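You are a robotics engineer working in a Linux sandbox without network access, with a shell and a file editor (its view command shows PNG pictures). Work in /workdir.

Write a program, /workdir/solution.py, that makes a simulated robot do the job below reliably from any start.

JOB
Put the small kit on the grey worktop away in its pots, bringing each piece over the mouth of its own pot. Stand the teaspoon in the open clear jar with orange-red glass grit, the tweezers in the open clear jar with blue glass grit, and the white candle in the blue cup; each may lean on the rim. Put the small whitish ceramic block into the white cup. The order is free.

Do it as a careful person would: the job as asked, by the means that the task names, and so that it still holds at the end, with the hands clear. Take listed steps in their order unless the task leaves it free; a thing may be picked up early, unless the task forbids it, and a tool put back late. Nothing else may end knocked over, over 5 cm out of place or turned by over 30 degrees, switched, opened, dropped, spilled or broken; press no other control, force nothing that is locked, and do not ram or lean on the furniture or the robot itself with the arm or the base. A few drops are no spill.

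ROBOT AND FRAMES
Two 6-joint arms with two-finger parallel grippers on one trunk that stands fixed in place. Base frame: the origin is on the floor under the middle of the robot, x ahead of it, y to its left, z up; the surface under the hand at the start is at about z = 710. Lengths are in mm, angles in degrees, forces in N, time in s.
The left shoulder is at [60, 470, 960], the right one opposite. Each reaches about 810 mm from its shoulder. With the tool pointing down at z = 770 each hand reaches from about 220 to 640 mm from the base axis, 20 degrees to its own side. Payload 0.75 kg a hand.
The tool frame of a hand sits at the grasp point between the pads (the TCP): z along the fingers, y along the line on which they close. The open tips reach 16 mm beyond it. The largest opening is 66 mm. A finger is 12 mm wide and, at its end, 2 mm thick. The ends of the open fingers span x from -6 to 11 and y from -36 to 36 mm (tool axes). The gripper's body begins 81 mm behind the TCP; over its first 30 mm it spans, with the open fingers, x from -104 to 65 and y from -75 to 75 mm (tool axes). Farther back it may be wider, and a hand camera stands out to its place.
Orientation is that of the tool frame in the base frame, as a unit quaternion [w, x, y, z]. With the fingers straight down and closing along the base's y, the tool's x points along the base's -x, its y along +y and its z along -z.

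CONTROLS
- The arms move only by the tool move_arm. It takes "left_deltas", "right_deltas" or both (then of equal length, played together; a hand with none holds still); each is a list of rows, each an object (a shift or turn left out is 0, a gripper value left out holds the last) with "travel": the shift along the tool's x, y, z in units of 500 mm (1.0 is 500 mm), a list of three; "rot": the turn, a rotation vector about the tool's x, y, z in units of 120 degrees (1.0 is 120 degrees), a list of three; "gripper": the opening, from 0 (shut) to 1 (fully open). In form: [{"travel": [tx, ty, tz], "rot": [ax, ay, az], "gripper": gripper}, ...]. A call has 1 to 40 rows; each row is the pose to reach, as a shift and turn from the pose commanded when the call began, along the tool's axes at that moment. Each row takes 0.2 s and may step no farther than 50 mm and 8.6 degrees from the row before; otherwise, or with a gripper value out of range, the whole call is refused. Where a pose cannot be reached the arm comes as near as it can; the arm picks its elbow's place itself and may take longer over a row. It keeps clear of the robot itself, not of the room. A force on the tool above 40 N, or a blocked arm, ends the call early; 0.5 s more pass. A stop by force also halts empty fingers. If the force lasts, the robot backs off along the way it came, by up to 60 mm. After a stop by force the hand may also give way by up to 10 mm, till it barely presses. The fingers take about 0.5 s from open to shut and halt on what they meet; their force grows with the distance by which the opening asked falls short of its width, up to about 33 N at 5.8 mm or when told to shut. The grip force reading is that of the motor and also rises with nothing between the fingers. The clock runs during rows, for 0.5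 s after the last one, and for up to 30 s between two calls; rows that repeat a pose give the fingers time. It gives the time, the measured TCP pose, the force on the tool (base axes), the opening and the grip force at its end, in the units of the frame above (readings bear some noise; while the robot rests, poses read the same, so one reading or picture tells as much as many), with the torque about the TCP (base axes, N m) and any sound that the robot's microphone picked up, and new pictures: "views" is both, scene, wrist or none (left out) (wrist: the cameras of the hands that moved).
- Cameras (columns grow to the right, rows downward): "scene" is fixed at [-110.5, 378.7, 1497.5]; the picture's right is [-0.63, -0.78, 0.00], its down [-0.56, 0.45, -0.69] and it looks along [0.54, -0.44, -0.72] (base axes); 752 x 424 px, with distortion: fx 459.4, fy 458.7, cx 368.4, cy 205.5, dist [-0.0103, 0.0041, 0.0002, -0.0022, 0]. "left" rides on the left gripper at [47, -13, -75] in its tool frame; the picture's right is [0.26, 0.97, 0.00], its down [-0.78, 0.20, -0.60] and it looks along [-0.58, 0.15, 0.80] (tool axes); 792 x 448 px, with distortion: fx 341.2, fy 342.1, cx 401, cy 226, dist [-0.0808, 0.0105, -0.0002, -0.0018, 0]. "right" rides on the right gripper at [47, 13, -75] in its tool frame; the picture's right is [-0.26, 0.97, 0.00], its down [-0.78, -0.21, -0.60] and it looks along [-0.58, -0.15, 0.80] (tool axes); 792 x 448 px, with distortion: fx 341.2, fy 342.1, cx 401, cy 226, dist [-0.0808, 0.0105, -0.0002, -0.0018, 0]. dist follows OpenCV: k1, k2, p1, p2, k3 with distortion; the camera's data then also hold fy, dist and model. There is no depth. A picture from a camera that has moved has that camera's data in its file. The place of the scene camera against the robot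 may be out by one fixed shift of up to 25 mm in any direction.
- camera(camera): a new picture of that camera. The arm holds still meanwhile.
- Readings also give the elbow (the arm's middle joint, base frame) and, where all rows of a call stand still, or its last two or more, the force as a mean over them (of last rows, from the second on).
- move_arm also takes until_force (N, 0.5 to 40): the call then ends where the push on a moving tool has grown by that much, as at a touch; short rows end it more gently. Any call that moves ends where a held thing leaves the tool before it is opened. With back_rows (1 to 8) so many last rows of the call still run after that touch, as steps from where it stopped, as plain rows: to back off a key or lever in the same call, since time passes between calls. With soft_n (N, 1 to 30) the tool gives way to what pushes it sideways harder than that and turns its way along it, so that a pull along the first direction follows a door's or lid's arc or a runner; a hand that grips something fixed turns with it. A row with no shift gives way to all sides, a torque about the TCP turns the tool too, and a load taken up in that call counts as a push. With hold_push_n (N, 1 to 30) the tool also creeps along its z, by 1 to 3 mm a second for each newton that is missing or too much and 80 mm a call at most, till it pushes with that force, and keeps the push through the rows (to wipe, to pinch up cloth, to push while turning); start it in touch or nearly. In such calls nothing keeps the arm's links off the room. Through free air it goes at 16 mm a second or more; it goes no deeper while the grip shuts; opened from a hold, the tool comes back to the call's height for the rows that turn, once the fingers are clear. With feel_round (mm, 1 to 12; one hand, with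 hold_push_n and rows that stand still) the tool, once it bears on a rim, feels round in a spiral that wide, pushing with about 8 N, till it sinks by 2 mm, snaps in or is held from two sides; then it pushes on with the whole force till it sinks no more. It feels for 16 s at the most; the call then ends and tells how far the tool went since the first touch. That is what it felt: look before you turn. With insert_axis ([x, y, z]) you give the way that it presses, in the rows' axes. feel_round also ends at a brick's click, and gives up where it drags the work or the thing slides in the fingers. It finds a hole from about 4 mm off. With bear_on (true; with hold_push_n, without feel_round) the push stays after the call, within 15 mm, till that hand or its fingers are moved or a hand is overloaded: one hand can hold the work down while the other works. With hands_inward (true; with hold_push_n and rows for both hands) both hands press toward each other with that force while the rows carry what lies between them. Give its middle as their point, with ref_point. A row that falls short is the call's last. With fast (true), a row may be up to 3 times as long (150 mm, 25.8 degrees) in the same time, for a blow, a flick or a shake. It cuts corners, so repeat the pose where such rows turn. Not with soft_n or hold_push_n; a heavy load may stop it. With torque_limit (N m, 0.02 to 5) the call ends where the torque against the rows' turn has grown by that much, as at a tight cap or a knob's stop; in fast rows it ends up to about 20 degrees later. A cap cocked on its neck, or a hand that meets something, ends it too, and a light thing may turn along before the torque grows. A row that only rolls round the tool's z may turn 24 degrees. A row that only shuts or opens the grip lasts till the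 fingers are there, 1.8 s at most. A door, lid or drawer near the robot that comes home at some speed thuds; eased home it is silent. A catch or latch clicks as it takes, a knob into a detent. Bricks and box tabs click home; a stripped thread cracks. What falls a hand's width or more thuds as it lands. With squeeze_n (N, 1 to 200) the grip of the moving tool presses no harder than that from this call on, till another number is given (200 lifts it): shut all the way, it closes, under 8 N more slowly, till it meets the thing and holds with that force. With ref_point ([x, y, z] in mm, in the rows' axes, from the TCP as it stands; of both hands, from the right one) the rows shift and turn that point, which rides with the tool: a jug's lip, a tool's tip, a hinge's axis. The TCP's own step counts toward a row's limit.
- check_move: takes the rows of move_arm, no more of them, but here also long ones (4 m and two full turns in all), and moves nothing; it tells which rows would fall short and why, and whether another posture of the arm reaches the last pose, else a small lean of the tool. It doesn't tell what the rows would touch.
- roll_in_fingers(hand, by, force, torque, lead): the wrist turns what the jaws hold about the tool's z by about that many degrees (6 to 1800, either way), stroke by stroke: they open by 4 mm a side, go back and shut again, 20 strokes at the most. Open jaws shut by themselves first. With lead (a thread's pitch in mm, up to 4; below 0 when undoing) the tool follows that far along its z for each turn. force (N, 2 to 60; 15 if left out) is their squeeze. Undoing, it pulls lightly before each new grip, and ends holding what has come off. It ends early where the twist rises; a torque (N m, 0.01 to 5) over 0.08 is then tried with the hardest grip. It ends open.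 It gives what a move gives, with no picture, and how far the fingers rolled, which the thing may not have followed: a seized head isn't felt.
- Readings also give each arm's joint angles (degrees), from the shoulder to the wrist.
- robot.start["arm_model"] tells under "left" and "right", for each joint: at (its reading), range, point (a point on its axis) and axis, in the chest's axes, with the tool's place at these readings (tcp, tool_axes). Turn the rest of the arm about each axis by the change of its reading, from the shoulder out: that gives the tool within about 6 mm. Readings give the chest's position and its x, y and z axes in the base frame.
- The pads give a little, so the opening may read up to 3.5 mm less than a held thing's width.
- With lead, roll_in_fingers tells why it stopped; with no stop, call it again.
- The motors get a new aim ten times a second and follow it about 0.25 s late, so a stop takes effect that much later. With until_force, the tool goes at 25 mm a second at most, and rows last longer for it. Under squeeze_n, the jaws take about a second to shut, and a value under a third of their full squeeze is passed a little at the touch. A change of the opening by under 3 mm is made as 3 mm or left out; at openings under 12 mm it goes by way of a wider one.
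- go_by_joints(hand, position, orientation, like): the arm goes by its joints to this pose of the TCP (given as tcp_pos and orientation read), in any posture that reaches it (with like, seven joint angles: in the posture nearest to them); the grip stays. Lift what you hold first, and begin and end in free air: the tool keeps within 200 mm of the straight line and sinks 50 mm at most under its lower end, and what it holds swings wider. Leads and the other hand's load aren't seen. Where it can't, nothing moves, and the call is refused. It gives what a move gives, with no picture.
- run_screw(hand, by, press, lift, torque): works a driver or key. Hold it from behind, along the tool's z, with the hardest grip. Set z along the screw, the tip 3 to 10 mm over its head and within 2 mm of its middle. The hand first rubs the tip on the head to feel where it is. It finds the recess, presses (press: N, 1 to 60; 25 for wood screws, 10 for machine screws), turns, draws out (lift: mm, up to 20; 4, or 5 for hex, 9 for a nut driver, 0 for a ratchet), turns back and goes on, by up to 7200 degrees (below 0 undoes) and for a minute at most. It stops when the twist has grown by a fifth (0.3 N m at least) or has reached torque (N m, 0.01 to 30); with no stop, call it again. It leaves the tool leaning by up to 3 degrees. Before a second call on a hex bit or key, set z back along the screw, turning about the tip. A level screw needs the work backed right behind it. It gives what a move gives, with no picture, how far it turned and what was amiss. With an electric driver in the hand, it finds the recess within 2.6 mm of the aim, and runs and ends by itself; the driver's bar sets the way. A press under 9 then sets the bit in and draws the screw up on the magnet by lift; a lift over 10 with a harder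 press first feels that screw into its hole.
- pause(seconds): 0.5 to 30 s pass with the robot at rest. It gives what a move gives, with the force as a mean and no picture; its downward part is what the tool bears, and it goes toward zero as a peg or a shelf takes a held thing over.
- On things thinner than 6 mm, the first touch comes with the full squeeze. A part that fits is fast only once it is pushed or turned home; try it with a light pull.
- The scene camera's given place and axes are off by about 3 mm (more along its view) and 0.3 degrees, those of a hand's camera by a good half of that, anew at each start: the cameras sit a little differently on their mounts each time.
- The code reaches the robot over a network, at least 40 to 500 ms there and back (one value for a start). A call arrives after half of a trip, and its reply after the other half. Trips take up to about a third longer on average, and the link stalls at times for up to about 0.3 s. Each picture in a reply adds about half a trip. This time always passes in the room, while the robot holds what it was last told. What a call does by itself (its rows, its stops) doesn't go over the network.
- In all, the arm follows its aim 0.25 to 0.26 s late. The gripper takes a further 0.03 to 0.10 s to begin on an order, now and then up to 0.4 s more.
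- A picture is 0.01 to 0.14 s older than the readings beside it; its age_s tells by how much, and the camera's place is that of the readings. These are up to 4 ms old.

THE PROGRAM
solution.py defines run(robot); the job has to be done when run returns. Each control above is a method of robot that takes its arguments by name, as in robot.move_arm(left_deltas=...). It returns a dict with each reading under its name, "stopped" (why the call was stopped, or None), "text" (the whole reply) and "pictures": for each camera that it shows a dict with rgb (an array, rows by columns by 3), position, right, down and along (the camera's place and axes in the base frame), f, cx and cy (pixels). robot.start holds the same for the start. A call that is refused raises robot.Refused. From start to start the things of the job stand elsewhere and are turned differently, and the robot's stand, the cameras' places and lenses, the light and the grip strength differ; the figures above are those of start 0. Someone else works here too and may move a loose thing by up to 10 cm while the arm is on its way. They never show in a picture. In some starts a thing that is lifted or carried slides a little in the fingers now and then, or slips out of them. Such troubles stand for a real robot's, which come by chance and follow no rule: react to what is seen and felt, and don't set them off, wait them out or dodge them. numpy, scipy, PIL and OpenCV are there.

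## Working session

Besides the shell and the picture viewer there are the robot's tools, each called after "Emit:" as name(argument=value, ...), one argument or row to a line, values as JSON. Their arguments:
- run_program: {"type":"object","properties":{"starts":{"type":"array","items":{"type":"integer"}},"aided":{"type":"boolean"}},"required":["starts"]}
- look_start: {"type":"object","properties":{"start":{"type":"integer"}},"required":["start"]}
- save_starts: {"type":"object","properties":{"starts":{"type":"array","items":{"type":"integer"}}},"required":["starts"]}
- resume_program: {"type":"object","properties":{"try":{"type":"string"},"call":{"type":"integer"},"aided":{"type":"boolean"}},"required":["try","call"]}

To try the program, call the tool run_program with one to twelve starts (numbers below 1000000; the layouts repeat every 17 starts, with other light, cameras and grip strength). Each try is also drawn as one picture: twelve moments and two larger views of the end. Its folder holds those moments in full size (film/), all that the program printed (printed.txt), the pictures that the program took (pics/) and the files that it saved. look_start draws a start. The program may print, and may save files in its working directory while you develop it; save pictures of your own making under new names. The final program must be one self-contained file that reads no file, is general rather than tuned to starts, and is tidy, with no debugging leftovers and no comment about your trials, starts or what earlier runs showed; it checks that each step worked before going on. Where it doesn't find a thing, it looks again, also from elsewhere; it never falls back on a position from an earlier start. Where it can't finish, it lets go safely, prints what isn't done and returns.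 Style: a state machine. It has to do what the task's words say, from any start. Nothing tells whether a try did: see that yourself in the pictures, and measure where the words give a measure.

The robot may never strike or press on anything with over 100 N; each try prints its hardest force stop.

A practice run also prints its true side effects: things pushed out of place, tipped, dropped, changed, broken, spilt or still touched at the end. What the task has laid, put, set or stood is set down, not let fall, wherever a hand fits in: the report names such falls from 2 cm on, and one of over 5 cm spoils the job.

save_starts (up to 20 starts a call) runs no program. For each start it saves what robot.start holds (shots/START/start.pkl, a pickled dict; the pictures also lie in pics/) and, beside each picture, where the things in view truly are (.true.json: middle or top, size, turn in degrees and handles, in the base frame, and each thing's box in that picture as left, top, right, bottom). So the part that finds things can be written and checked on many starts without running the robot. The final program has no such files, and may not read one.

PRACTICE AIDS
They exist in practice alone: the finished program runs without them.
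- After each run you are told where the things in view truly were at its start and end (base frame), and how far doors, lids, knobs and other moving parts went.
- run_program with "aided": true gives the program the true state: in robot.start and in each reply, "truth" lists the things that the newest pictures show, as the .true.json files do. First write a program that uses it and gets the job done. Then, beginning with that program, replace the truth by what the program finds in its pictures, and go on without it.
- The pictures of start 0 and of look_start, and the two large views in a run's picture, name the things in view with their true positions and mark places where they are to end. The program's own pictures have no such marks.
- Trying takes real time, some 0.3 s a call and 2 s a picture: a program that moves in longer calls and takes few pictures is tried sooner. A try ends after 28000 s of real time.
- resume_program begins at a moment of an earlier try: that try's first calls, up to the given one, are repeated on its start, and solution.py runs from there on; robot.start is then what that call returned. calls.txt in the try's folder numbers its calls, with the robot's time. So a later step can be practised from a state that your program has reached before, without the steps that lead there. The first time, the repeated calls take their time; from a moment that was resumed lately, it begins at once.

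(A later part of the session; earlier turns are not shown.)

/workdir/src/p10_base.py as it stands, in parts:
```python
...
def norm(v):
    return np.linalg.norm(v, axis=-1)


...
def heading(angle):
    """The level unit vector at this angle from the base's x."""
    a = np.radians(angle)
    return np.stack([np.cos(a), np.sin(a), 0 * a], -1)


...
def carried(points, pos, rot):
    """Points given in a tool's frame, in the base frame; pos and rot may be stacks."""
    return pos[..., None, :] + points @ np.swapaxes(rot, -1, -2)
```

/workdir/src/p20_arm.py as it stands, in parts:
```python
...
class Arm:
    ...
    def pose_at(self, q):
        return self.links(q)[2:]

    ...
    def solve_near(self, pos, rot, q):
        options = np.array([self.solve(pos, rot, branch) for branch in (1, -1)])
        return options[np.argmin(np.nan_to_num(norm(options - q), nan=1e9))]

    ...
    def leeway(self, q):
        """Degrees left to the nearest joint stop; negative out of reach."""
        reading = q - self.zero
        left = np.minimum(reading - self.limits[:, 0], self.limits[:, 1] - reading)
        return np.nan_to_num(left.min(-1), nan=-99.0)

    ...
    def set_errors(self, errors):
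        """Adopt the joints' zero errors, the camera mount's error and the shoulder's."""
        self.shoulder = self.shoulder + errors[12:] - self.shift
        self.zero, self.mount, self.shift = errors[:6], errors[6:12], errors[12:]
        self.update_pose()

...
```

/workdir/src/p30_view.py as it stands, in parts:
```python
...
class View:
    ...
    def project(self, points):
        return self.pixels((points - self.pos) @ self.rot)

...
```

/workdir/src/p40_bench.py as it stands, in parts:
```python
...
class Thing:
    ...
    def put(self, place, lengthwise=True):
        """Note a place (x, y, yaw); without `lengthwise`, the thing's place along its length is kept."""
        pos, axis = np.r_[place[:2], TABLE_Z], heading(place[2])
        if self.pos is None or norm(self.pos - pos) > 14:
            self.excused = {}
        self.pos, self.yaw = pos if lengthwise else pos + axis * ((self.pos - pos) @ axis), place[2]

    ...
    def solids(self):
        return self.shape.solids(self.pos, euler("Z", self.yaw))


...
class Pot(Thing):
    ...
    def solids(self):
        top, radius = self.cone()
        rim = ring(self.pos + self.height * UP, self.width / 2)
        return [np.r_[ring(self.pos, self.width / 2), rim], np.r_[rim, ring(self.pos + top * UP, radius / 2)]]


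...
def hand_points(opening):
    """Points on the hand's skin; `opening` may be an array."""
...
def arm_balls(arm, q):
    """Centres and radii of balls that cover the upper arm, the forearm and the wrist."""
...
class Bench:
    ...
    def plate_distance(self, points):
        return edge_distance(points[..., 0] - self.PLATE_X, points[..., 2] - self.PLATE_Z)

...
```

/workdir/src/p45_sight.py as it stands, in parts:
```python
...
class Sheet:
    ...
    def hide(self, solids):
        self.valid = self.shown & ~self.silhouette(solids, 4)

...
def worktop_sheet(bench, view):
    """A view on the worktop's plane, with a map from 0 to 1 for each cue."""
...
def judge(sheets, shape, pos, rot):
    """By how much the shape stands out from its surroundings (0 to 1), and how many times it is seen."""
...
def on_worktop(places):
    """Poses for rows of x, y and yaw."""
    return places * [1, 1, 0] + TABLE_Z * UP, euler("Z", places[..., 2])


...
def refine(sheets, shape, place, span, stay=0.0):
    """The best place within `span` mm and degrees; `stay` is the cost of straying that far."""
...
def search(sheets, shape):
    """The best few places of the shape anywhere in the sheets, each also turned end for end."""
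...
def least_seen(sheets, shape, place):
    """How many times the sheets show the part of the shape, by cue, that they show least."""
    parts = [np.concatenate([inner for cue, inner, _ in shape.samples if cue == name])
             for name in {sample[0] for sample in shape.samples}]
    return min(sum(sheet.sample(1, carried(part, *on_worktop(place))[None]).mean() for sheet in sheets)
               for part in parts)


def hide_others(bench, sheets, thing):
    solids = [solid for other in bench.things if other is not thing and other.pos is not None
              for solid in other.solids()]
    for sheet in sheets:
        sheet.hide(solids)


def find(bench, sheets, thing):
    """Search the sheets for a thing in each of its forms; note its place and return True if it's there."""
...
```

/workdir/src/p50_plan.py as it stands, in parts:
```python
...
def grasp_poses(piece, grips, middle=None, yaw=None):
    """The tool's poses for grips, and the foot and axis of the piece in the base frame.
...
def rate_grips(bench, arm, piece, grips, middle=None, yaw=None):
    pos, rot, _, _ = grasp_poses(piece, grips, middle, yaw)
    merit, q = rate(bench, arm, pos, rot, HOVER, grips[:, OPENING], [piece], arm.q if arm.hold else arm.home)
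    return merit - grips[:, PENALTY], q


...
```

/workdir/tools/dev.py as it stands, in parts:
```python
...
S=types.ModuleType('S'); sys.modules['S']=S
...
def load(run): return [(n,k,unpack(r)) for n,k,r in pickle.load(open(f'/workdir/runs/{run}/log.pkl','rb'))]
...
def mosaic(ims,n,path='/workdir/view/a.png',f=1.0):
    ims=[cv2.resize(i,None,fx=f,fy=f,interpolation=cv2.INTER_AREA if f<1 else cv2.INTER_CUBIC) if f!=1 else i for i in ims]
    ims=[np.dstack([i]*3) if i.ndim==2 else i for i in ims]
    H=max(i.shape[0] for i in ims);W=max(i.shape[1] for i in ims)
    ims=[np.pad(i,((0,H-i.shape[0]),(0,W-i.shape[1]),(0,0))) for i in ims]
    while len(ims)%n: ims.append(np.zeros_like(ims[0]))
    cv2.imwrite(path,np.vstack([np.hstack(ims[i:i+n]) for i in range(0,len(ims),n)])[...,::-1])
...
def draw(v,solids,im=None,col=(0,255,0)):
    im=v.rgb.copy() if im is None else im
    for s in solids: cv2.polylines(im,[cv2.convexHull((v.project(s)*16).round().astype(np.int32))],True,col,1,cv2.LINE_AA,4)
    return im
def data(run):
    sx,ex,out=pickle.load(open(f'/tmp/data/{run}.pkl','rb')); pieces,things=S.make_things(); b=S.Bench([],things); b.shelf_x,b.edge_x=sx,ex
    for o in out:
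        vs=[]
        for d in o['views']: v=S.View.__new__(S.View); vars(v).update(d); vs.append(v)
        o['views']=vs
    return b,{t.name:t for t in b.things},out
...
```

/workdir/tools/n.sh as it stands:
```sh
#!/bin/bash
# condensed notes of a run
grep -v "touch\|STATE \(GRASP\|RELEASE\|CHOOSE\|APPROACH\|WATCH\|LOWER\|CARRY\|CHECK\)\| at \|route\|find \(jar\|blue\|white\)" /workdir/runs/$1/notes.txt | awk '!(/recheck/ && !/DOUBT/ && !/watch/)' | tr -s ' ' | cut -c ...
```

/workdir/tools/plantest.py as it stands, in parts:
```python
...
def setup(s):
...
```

```bash
cd /workdir && for s in 11 12 13 15 16; do echo "== $s"; tools/n.sh 014_start$s | grep -v "unmoved\|placing\|find \|STATE\|REFUSED\|'watch'\|upright\| hold \|lost" | cut -c1-120 | head -30; done; sed -n '/^\[234\]/,/^\[316\]/p' runs/014_start7/notes.txt | grep -v "find \(jar\|blue\|white\)" | cut -c1-150 | head -30; grep "find block" runs/014_start7/notes.txt
```

```text
== 11
[98] plan tweezers left [ 0. 150. 15. 0. 1. 33. 4.] 10.82 False
[112] shut 16.40 [ 0.1 -2.1 -0.3] [-2.6 0.9 0.9]
[137] down [ 1.6 0.6 -5.8] TRUE [518.0, 90.0, 802.0] yaw -28.0 tilt 92 z [722.0, 882.0]
[145] check 0.65 TRUE [532.0, 87.0, 793.0] yaw 167.0 tilt 80 z [714.0, 871.0]
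[145] plan teaspoon right [ 0. 125. 25. 0. 1. 28. 0.] 17.69 False
[159] shut 8.20 [4.2 3.8 1.2] [-0.9 -1.4 -0.3]
[188] down [ -1.4 0.5 -13.5] TRUE [485.0, -14.0, 788.0] yaw -47.0 tilt 91 z [717.0, 858.0]
[197] check 0.66 TRUE [496.0, -6.0, 788.0] yaw -138.0 tilt 81 z [717.0, 860.0]
[197] plan block right [ 1. 48. 8. 0. 0. 46. 1.6] 20.53 False
[207] shut 25.00 [-0.3 0. -1.3] [-5.8 -3.8 5.8]
[230] down [ 3. 1.3 -3. ] TRUE [500.0, -145.0, 739.0] yaw 180.0 tilt 1 z [714.0, 765.0]
[238] check 0.85 TRUE [501.0, -144.0, 739.0] yaw -180.0 tilt 0 z [714.0, 764.0]
[238] plan candle left [ 0. 85. 25. 12. 1. 38. 1.8] 18.28 False
[255] shut 16.40 [ 1.7 -2.2 -0.5] [ 1.4 -0.4 -0.4]
[281] down [ 2.7 -0.9 -4.3] TRUE [506.0, 274.0, 781.0] yaw 109.0 tilt 1 z [714.0, 848.0]
[289] check 0.52 TRUE [507.0, 274.0, 781.0] yaw 109.0 tilt 0 z [714.0, 848.0]
== 12
[98] plan tweezers left [ 0. 150. 15. 0. 0. 33. 4.] 19.02 False
[114] shut 15.80 [ 1.1 -1.4 -2.6] [ 2.3 -0.6 -0.3]
[148] down [ 1.7 -0.8 -13.1] TRUE [430.0, -17.0, 794.0] yaw -20.0 tilt 91 z [714.0, 873.0]
[156] check 0.77 TRUE [440.0, -28.0, 792.0] yaw 131.0 tilt 79 z [714.0, 871.0]
[156] plan teaspoon right [ 0. 125. 25. 0. 0. 28. 0.] 17.48 False
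[173] shut 8.20 [ 0.9 1.8 -4.1] [ 6.9 12.1 0.4]
[204] down [ 1.1 -0.5 -10.7] TRUE [524.0, -80.0, 784.0] yaw -171.0 tilt 90 z [714.0, 854.0]
[213] check 0.57 TRUE [526.0, -66.0, 786.0] yaw -104.0 tilt 77 z [716.0, 856.0]
[213] plan block right [ 1. 48. 8. 0. 0. 46. 1.6] 19.54 False
[224] shut 25.00 [-1.1 0.5 -0.3] [7.8 3.9 6.5]
[225] STOPPED move_arm stopped in row 9 (right hand): the held thing left the tool; the commanded pose is now the measur
[225] TROUBLE the right arm stopped: stopped in row 9 (right hand): the held thing left the tool; the commanded pose is 
[259] plan block right [ 0. 28. 0. 0. 0. 46. 0.] 21.60 False
[271] shut 25.00 [-0.3 0.3 0.9] [-7.8 -5.9 4.7]
[308] down [ 3.2 1.3 -0.2] TRUE [527.0, -284.0, 743.0] yaw 59.0 tilt 89 z [729.0, 756.0]
[316] check 0.92 TRUE [527.0, -285.0, 743.0] yaw 59.0 tilt 89 z [729.0, 756.0]
[316] plan candle left [ 0. 85. 25. 12. 1. 38. 1.8] 19.90 False
[321] recheck blue cup candle [-2. -5.5 0. ] 0.18 0.66 0.53 DOUBT
[321] TROUBLE the blue cup is not where it was
[355] plan candle left [ 0. 85. 25. 12. 1. 38. 1.8] 19.96 False
[360] recheck blue cup candle [-1.3 -4.3 0. ] 0.17 0.66 0.53 DOUBT
[372] shut 16.20 [ 4. -2.8 -2.2] [ 0.2 -2.1 0.8]
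[398] down [ 1.9 -0.9 -6. ] TRUE [520.0, 297.0, 782.0] yaw 118.0 tilt 5 z [714.0, 849.0]
[406] check 0.50 TRUE [526.0, 299.0, 781.0] yaw 118.0 tilt 0 z [714.0, 848.0]
== 13
[98] plan tweezers left [ 1. 128. 20. 0. 1. 28. 6.] 14.20 False
[113] shut 5.40 [ 1.7 -3.3 0.2] [1. 0. 0.8]
[142] down [ 2.6 -0.8 -9.2] TRUE [503.0, 104.0, 795.0] yaw -162.0 tilt 90 z [715.0, 875.0]
[151] check 0.54 TRUE [486.0, 108.0, 797.0] yaw 171.0 tilt 103 z [719.0, 875.0]
[151] plan teaspoon right [ 0. 125. 25. 0. 0. 28. 0.] 17.74 False
[160] recheck teaspoon 5 [-1.4 1.5 -1.5] 0.70 0.38 0.07 DOUBT
[160] TROUBLE the teaspoon is not where it was
[195] plan teaspoon right [ 0. 125. 25. 0. 0. 28. 0.] 17.74 False
[210] shut 8.20 [ 0.9 1.2 -0.5] [-3.1 -0.4 0.3]
[237] down [-0.4 1.8 -4.3] TRUE [521.0, 8.0, 786.0] yaw 41.0 tilt 92 z [715.0, 856.0]
[245] check 0.52 TRUE [515.0, 18.0, 787.0] yaw -48.0 tilt 83 z [716.0, 858.0]
[245] plan block right [ 1. 48. -8. 0. 1. 46. 1.6] 20.04 False
[257] shut 25.20 [ 1.7 0.4 -0.6] [-0.7 -2. 4.5]
[284] down [ 1.7 3.6 -2.3] TRUE [405.0, -44.0, 740.0] yaw 31.0 tilt 1 z [715.0, 765.0]
[293] check 0.81 TRUE [406.0, -43.0, 739.0] yaw 31.0 tilt 0 z [714.0, 764.0]
[293] plan candle left [ 0. 85. 25. 12. 1. 38. 1.8] 17.93 False
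[300] recheck candle 32 [-0.6 0. 0.2] 0.97 0.77 0.06 DOUBT
[300] TROUBLE the candle is not where it was
[335] plan candle left [ 0. 85. 25. 12. 1. 38. 1.8] 17.93 False
[342] recheck candle 32 [-0.7 0.4 0.1] 0.91 0.77 0.08 DOUBT
[352] shut 16.00 [ 2.3 -3. -1.3] [ 0. -1.6 0.3]
[377] down [ 2.2 -2.1 -6.1] TRUE [524.0, 319.0, 781.0] yaw 110.0 tilt 1 z [714.0, 848.0]
[385] check 0.47 TRUE [525.0, 319.0, 781.0] yaw 110.0 tilt 0 z [714.0, 848.0]
== 15
[98] plan tweezers left [ 0. 55. 0. 0. 0. 22. 2.2] 15.57 True
[112] shut 8.60 [ 1.1 -0.2 -1. ] [0.6 0.5 0.1]
[126] plan tweezers left [ 0. 124. 20. 0. 0. 28. 1.] 15.49 False
[140] shut 10.40 [-0.3 -0.1 -1.6] [ 5.3 -1.3 -0.8]
[167] down [ 0.7 -0.7 -10.7] TRUE [364.0, 192.0, 799.0] yaw -98.0 tilt 91 z [719.0, 879.0]
[175] check 0.66 TRUE [359.0, 178.0, 792.0] yaw 72.0 tilt 80 z [713.0, 871.0]
[175] plan teaspoon left [ 0. 70. 16. 0. 1. 28. 1.3] 20.33 True
[189] shut 4.70 [ 3.5 -1.8 0.7] [-0.5 -0.7 0.8]
[202] plan teaspoon right [ 0. 125. 25. 0. 1. 28. 0.] 17.77 False
[219] shut 7.80 [1.2 0.8 0.1] [-2.1 -5.7 0. ]
[248] down [ 0.2 2.6 -8.5] TRUE [479.0, -80.0, 783.0] yaw 152.0 tilt 93 z [712.0, 855.0]
[256] check 0.49 TRUE [485.0, -86.0, 781.0] yaw 148.0 tilt 109 z [711.0, 851.0]
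[256] plan block right [ 0. 48. 0. 0. 1. 46. 0.] 21.82 False
[267] shut 25.00 [ 1.7 1.7 -0. ] [-8.4 -5.6 7.4]
[289] down [-0.3 -0.3 -2.1] TRUE [439.0, -224.0, 739.0] yaw -60.0 tilt 1 z [714.0, 764.0]
[296] check 0.77 TRUE [439.0, -224.0, 739.0] yaw -61.0 tilt 0 z [714.0, 764.0]
[296] plan candle left [ 0. 85. 0. 0. 1. 38. 1.] 19.36 True
[309] shut 16.10 [-0.1 0.7 -1.2] [-0.1 -0.4 0.4]
[322] plan candle left [ 0. 85. 25. 0. 1. 38. 0.] 21.57 False
[328] recheck candle 32 [ 1.2 0.5 -0.5] 0.85 0.76 0.06 DOUBT
[328] TROUBLE the candle is not where it was
[363] plan candle left [ 0. 85. 25. 0. 1. 38. 0.] 21.57 False
[370] recheck candle 32 [0.7 0.8 0.2] 0.86 0.75 0.07 DOUBT
[376] shut 16.10 [ 1.7 -0.8 0.1] [-1.2 3.3 3.7]
[402] down [ 1. -1.2 -2.7] TRUE [489.0, 203.0, 781.0] yaw -9.0 tilt 0 z [714.0, 848.0]
[411] check 0.49 TRUE [489.0, 203.0, 781.0] yaw -9.0 tilt 0 z [714.0, 848.0]
== 16
[98] plan tweezers left [ 0. 90. 0. 0. 1. 30. 0.] 20.69 True
[105] recheck tweezers 32 [ 8.6 13.6 -1.2] 0.39 0.27 0.08 DOUBT
[105] TROUBLE the tweezers is not where it was
[140] plan tweezers left [ 1. 128. 15. 0. 1. 28. 5.] 12.66 False
[154] shut 5.00 [ 1.8 0.9 -1.4] [-0.1 1.8 0.2]
[183] down [ 2. -1.1 -7.3] TRUE [455.0, 221.0, 794.0] yaw -147.0 tilt 90 z [715.0, 874.0]
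[191] check 0.47 TRUE [440.0, 219.0, 796.0] yaw -168.0 tilt 101 z [717.0, 874.0]
[191] plan teaspoon left [ 0. 70. 0. 10. 1. 28. 3.] 18.10 True
[212] shut 4.80 [ 0.2 -0.8 -3. ] [ 5. -7.9 0.1]
[224] plan teaspoon left [ 0. 125. 25. 0. 0. 28. 0.] 17.15 False
[242] shut 7.80 [ 2.7 -1.7 -2.1] [ 2.7 -1. 0.4]
[272] down [ 0.3 -1.3 -11.4] TRUE [449.0, 59.0, 784.0] yaw 41.0 tilt 90 z [714.0, 854.0]
[279] check 0.46 TRUE [460.0, 53.0, 786.0] yaw 148.0 tilt 78 z [716.0, 856.0]
[279] plan block right [ 0. 48. 16. 0. 0. 46. 3.2] 15.35 False
[288] recheck block 5 [ 0.3 2.1 -0.9] 0.19 1.00 0.19 DOUBT
[288] TROUBLE the block is not where it was
[323] plan block right [ 0. 48. 16. 0. 0. 46. 3.2] 15.39 False
[332] recheck block 5 [ 0.3 1.7 -1.5] 0.13 1.00 0.20 DOUBT
[334] shut 25.00 [-0.6 -1. -1.3] [2.9 3.9 6.2]
[357] down [ 2.3 2. -1.8] TRUE [421.0, -135.0, 740.0] yaw 150.0 tilt 3 z [714.0, 765.0]
[366] check 0.49 TRUE [422.0, -133.0, 739.0] yaw 150.0 tilt 0 z [714.0, 764.0]
[366] plan candle left [ 0. 65. 0. 0. 1. 38. 0.] 23.58 True
[379] shut 16.20 [-1.4 2.1 -1.4] [ 0.1 0.9 -0.4]
[391] plan candle left [ 0. 85. 25. 0. 0. 38. 0.] 21.87 False
[405] shut 16.20 [-1.1 0.6 -2.3] [-0.8 1.5 4.1]
[438] down [ 2.6 1.3 -2.6] TRUE [489.0, 367.0, 781.0] yaw 73.0 tilt 4 z [714.0, 849.0]
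[449] check 0.52 TRUE [494.0, 365.0, 781.0] yaw 73.0 tilt 0 z [714.0, 848.0]
[234] at 32 [-0.2 -2.4 -0.9] TRUE [204.0, -262.0, 735.0] yaw 28.0 tilt 0 z [710.0, 760.0]
[234] recheck block 32 [ 0.  -1.2  0.2] -0.02 1.00 0.61 DOUBT
[234] TROUBLE the block is not where it was
[234] STATE RECOVER block
[237] STATE SEARCH block
[269] find candle 0 [249.5 282.8   0.9] [0.3 9.3 4.3]
[269] find block 0 [ 204.4 -259.    27.4] [0.6 6.3 2.6]
[269] STATE CHOOSE block
[269] plan block right [  0.   48.  -32.    0.    1.   39.    4.2] -1.57 True
[269] STATE APPROACH block
[273] at 90.00 [ 0.4 -0.3 -0.3] TRUE [204.0, -262.0, 735.0] yaw 28.0 tilt 0 z [710.0, 760.0]
[273] recheck block 90.00 [-0.9 -0.2 -0.4] 0.73 1.00 -0.43 
[275] at 32 [-0.8 -1.  15.6] TRUE [204.0, -262.0, 735.0] yaw 28.0 tilt 0 z [710.0, 760.0]
[275] recheck block 32 [0.2 0.2 1.8] 0.57 1.00 -0.52 
[277] at 5 [-1.  -1.1 42.6] TRUE [204.0, -262.0, 735.0] yaw 28.0 tilt 0 z [710.0, 760.0]
[277] recheck block 5 [ 0.   0.3 -0.3] 0.59 1.00 -0.50 
[277] STATE GRASP block
[282] shut 0.00 [-3.8 -3.  49.8] [-0.1 -0.2 -1.7]
[282] TROUBLE the fingers shut to 0 mm on the block
[282] STATE RECOVER block
[285] STATE SEARCH block
[98] find block 0 [ 292.9 -249.1   24.8] [2.2 8.7 5.2]
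[269] find block 0 [ 204.4 -259.    27.4] [0.6 6.3 2.6]
[484] find block 0 [ 203.  -259.2   26. ] [0.6 7.9 1.4]
```

```bash
cd /workdir && cat /tmp/l.py; cat tools/see.py; python3 /tmp/l.py 014_start7 right 270 286 | cut -c1-200 | head -30
```

```text
import sys; sys.path.insert(0,'/workdir/tools')
from dev import *
run=sys.argv[1]; log=pickle.load(open(f'/workdir/runs/{run}/log.pkl','rb'))
if len(sys.argv)==2:
    for i,(n,k,r) in enumerate(log):
        for h in('left','right'):
            if np.linalg.norm(r[h+'_ft_force'])>24: print(i,n,h,r[h+'_tcp_pos'],r[h+'_ft_force'],r[h+'_gripper_width'])
else:
    h=sys.argv[2]
    for i in range(int(sys.argv[3]),int(sys.argv[4])+1):
        n,k,r=log[i]; print(i,n,len(k.get(h+'_deltas',[])),r['time_s'],r[h+'_tcp_pos'],r[h+'_ft_force'],r[h+'_gripper_width'],r[h+'_grip_force'],{x:y for x,y in r.items() if 'sound' in x} or '',(r.get('stopped') or '')[:40])
import sys; sys.path.insert(0,'/workdir/tools')
from dev import *
log,arms,V,b,T=replay(sys.argv[1]); ims=[]
for i in map(int,sys.argv[2:]):
    v=V[max(j for j in V if j<=i)]; im=v.rgb.copy(); im[v.free==0]=im[v.free==0]//2+np.array([40,0,0],np.uint8); cv2.putText(im,str(v.i),(5,20),0,.7,(255,255,0),2); ims.append(im)
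mosaic(ims,2,f=0.85)
270 move_arm 1 415.5 [306.4, -342.9, 1094.4] [10.9, 6.7, 4.0] 39.1 0.0  
271 go_by_joints 0 417.1 [205.5, -262.0, 840.6] [2.9, 0.6, 5.4] 39.1 0.0  
272 move_arm 1 417.9 [206.4, -261.4, 840.7] [-5.9, -8.6, 0.7] 39.1 0.0  
273 move_arm 1 418.8 [206.5, -261.2, 840.9] [-5.3, -6.6, 1.6] 39.1 0.1  
274 move_arm 8 421.1 [204.0, -262.4, 799.1] [2.2, 1.1, 5.3] 39.1 0.0  
275 move_arm 1 421.9 [204.0, -262.4, 799.1] [3.1, 1.2, 6.0] 39.1 0.0  
276 move_arm 6 423.0 [204.0, -262.4, 799.1] [3.3, 2.3, 3.8] 39.1 0.0  
277 move_arm 1 423.9 [204.0, -262.4, 799.1] [3.0, 1.3, 3.1] 39.1 0.1  
278 move_arm 6 424.9 [202.4, -263.4, 800.4] [0.2, 2.4, -0.9] 39.1 0.1  
279 move_arm 8 425.8 [201.7, -263.4, 800.7] [4.2, 4.3, -3.6] 39.1 0.1  
280 move_arm 8 426.6 [201.7, -263.4, 800.7] [3.9, 4.0, -3.3] 39.1 0.0  
281 move_arm 8 427.5 [201.7, -263.4, 800.7] [3.9, 3.5, -3.4] 39.1 0.1  
282 move_arm 1 428.6 [201.2, -264.0, 801.2] [-0.1, -0.2, -1.7] 0.0 25.6  
283 move_arm 1 429.6 [201.0, -263.9, 801.1] [6.2, 5.2, -1.3] 39.1 0.1  
284 pause 0 431.3 [201.0, -263.9, 801.1] [6.2, 5.2, -1.9] 39.1 0.1  
285 move_arm 8 433.6 [198.2, -264.2, 924.0] [0.1, 0.7, -9.3] 39.1 0.0  
286 go_by_joints 0 434.9 [307.6, -340.7, 1094.9] [1.4, 1.5, -6.3] 39.1 0.0  
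```

```bash
cd /workdir && export OMP_NUM_THREADS=1; grep -n "^27[4-6]\|^ *27[4-6]" runs/014_start7/calls.txt | cut -c1-400 | head -5; cat tools/mkdata.py | head -40; python3 tools/mkdata.py 014_start7 014_start10 014_start12 014_start16 2>&1 | tail -4
cat > /tmp/g.py <<'E'
import sys; sys.path.insert(0,'/workdir/tools')
from dev import *
b,T,out=data('014_start7')
ims=[]
for o in [o for o in out if o['kind']=='sweep'][1:]:
    sh=[S.worktop_sheet(b,v) for v in o['views']]
    t=T['block']; t.put(np.array([203.5,-259,27.]))
    for s in sh: s.hide([])
    r=S.refine(sh,t.shape,np.array([203.5,-259,27.]),6)
    print(o['i'],len(sh),r.place,round(r.score,2),round(r.contrast,2),round(r.seen,2),round(S.least_seen(sh,t.shape,r.place),2),[ (k,round(float(c),2),round(float(s),2)) for k,(c,s) in enumerate(S.judge([x],t.shape,*S.on_worktop(r.place)) for x in sh) if s>0.05])
    for v,x in zip(o['views'],sh):
        c=v.project(t.pos+[0,0,40])
        if 0<c[0]<792 and 0<c[1]<448 and o['i']<400:
            im=draw(v,t.solids()[:1]); X,Y=int(np.clip(c[0]-70,0,792-140)),int(np.clip(c[1]-60,0,448-120)); ims.append(np.vstack([v.rgb[Y:Y+120,X:X+140],im[Y:Y+120,X:X+140]]))
mosaic(ims,7,f=1.5)
E
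python3 /tmp/g.py | cut -c1-250
```

```text
274:274 421.1 s move_arm
275:275 421.9 s move_arm
276:276 423.0 s move_arm
"""cache sheets of sweeps and approach looks with truth -> /tmp/data/<run>.pkl"""
import sys,re,os; sys.path.insert(0,'/workdir/tools')
from dev import *
os.makedirs('/tmp/data',exist_ok=True)
def truth(vs):
    L={}
    for v in vs:
        for t in v.truth or []:
            if 'stock' in t['name'] or 'lid' in t['name']: continue
            c=t.get('centre',t.get('top')); L[(t['name'],c[1]>0 if t['name']=='mixing cup' else 0)]=t
    T=name_truth(L.values())
    return {k:np.r_[t['c'][:2],t['yaw']+(90 if k=='candle' and abs(t['yaw']+90)<1 else 0),t['c'][2],t.get('tilt',0)] for k,t in T.items()}
def slim(v):
    w=types.SimpleNamespace(**{k:getattr(v,k) for k in('rgb','free','pos','rot','focal','centre','dist','i')}); return w.__dict__
for run in sys.argv[1:]:
    out=[]
    if run.startswith('008'):
        log,arms,V,pts,g=cal(run); b=S.Bench(arms,[]); W=[v for v in V if v.opening<5]; S.find_furniture(b,pts,W)
        T=truth(V) or {k:np.r_[t['c'][:2],t['yaw']+(90 if k=='candle' else 0),t['c'][2],0] for k,t in truth_of(start_of(run)).items()}
        out.append(dict(kind='sweep',i=98,views=[slim(v) for v in W],T=T))
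    else:
        log,arms,V,b,_=replay(run); last=0
        for l in open(f'/workdir/runs/{run}/notes.txt'):
            m=re.match(r'\[(\d+)\] (\w+) (.*)',l)
            if not m: continue
            i,k,rest=int(m[1]),m[2],m[3]
            if k=='STATE' and rest.startswith('SEARCH'): last=i
            if k=='find' and rest.startswith('jar with orange'):
                W=[v for j,v in V.items() if last<j<=i and v.opening<5]
                if len(W)>6 and i<340: out.append(dict(kind='sweep',i=i,views=[slim(v) for v in W],T=truth(W)))
            if k=='plan': name=rest.split()[0]
            if k=='at': out.append(dict(kind='at',i=i,h=float(rest.split()[0]),name=name,views=[slim(V[i])],T=truth([V[i]])))
            if k=='STATE' and rest.startswith('CARRY') or k=='hold':
                j=max(j for j in V if j<=i); out.append(dict(kind='watch',i=j,name=name,views=[slim(V[j])],T=truth([V[j]])))
    pickle.dump((b.shelf_x,b.edge_x,out),open(f'/tmp/data/{run}.pkl','wb')); print(run,len(out))
014_start7 37
014_start10 40
014_start12 26
014_start16 33
269 12 [ 204.5 -259.    27.2] 0.57 0.62 2.62 2.6 [(5, 0.67, 0.62), (6, 0.82, 1.0), (11, 0.3, 1.0)]
316 12 [ 204.6 -259.1   25.4] 0.5 0.59 2.57 2.56 [(5, 0.55, 0.57), (6, 0.81, 1.0), (11, 0.29, 1.0)]
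```

View /workdir/view/a.png

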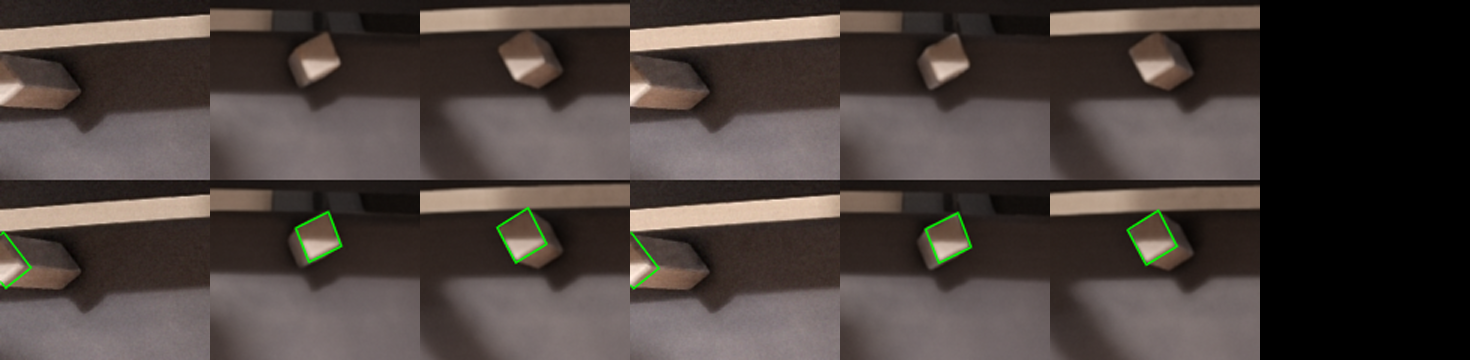

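```bash
cd /workdir && export OMP_NUM_THREADS=1; cat > tools/ghosttest.py <<'E'
"""best false contrast per piece with the true piece hidden"""
import sys,copy; sys.path.insert(0,'/workdir/tools')
from dev import *
for run in sys.argv[1:]:
    b,T,out=data(run)
    for o in [o for o in out if o['kind']=='sweep'][:1]:
        sh=[S.worktop_sheet(b,v) for v in o['views']]; L=[]
        for t in b.things: S.find(b,sh,t)
        for t in b.things[4:]:
            c=copy.copy(t); S.hide_others(b,sh,c)
            F=[(s.contrast*min(1,S.least_seen(sh,f['shape'],s.place)/1.5),s.place) for f in t.forms for s in S.search(sh,f['shape'])]
            m=max(F,key=lambda x:x[0]) if F else (0,np.zeros(3))
            L.append(f'{t.name} {m[0]:.2f}'+(f' {m[1][:2].astype(int)}' if m[0]>.4 else ''))
        print(run,' | '.join(L),flush=True)
E
cat > tools/shadowtest.py <<'E'
"""contrast of the flat pieces with a synthetic shadow strip over one end"""
import sys; sys.path.insert(0,'/workdir/tools')
from dev import *
for run in sys.argv[1:]:
    b,T,out=data(run); o=[o for o in out if o['kind']=='sweep'][0]; L=[]
    sh=[S.worktop_sheet(b,v) for v in o['views']]; orig=[v.rgb for v in o['views']]
    for n,end in(('tweezers',-1),('tweezers',1),('teaspoon',-1),('teaspoon',1)):
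        t=T[n]; r0=S.refine(sh,t.shape,o['T'][n][:3],9); t.put(r0.place); ax=S.heading(t.yaw); sd=np.cross(S.UP,ax)
        P=np.array([t.pos+ax*end*a+sd*s for a,s in [(25,s) for s in np.linspace(-110,110,9)]+[(85,s) for s in np.linspace(110,-110,9)]]); s2=[]
        for v,im in zip(o['views'],orig):
            m=np.zeros(im.shape[:2],np.float32); cv2.fillPoly(m,[v.project(P).round().astype(np.int32)],1); m=cv2.GaussianBlur(m,None,1.5)[...,None]
            v.rgb=np.clip(im*(1-m*(1-np.array([.42,.37,.33])))+m*np.random.normal(0,1.5,im.shape),0,255).astype(np.uint8); s2.append(S.worktop_sheet(b,v)); v.rgb=im
        r=S.refine(s2,t.shape,r0.place,9); rf=S.refine(s2,t.shape,r0.place+[0,0,180],9)
        L.append(f'{n[:4]}{end:+d} {r0.contrast:.2f}->{r.contrast:.2f} d{np.hypot(*(r.place-r0.place)[:2]):.0f} m{r.score/r.seen-rf.score/rf.seen:.2f}')
    print(run,' | '.join(L),flush=True)
E
(timeout 550 python3 tools/ghosttest.py 014_start7 014_start10 014_start12 014_start16 013_start0 013_start14 013_start6 012_start9 011_start4 > /tmp/g1.txt 2>&1 &); timeout 500 python3 tools/shadowtest.py 014_start7 014_start10 014_start12 013_start0 013_start6 012_start9 2>&1 | tail -8; sleep 330; cat /tmp/g1.txt | tail -12
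```

```text
014_start7 twee-1 0.84->0.80 d1 m0.41 | twee+1 0.84->0.80 d0 m0.31 | teas-1 0.81->0.70 d0 m0.24 | teas+1 0.81->0.72 d0 m0.24
014_start10 twee-1 0.79->0.79 d0 m0.56 | twee+1 0.79->0.70 d0 m0.26 | teas-1 0.76->0.64 d0 m0.11 | teas+1 0.76->0.65 d2 m0.29
014_start12 twee-1 0.83->0.74 d1 m0.50 | twee+1 0.83->0.72 d0 m0.33 | teas-1 0.77->0.64 d0 m0.24 | teas+1 0.77->0.70 d0 m0.35
013_start0 twee-1 0.88->0.78 d0 m0.48 | twee+1 0.88->0.80 d0 m0.30 | teas-1 0.87->0.71 d0 m0.21 | teas+1 0.87->0.75 d0 m0.33
013_start6 twee-1 0.75->0.68 d1 m0.50 | twee+1 0.75->0.72 d1 m0.37 | teas-1 0.74->0.66 d0 m0.25 | teas+1 0.74->0.66 d0 m0.41
012_start9 twee-1 0.79->0.76 d1 m0.57 | twee+1 0.79->0.77 d1 m0.43 | teas-1 0.85->0.64 d0 m0.17 | teas+1 0.85->0.71 d1 m0.35
014_start7 candle 0.40 [ 214 -493] | block 0.59 [ 204 -525] | tweezers 0.41 [ 184 -492] | teaspoon 0.60 [176 470]
014_start10 candle 0.00 | block 0.00 | tweezers 0.06 | teaspoon 0.12
014_start12 candle 0.00 | block 0.00 | tweezers 0.05 | teaspoon 0.10
014_start16 candle 0.00 | block 0.00 | tweezers 0.06 | teaspoon 0.02
013_start0 candle 0.00 | block 0.00 | tweezers 0.00 | teaspoon 0.15
013_start14 candle 0.00 | block 0.00 | tweezers 0.06 | teaspoon 0.09
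```

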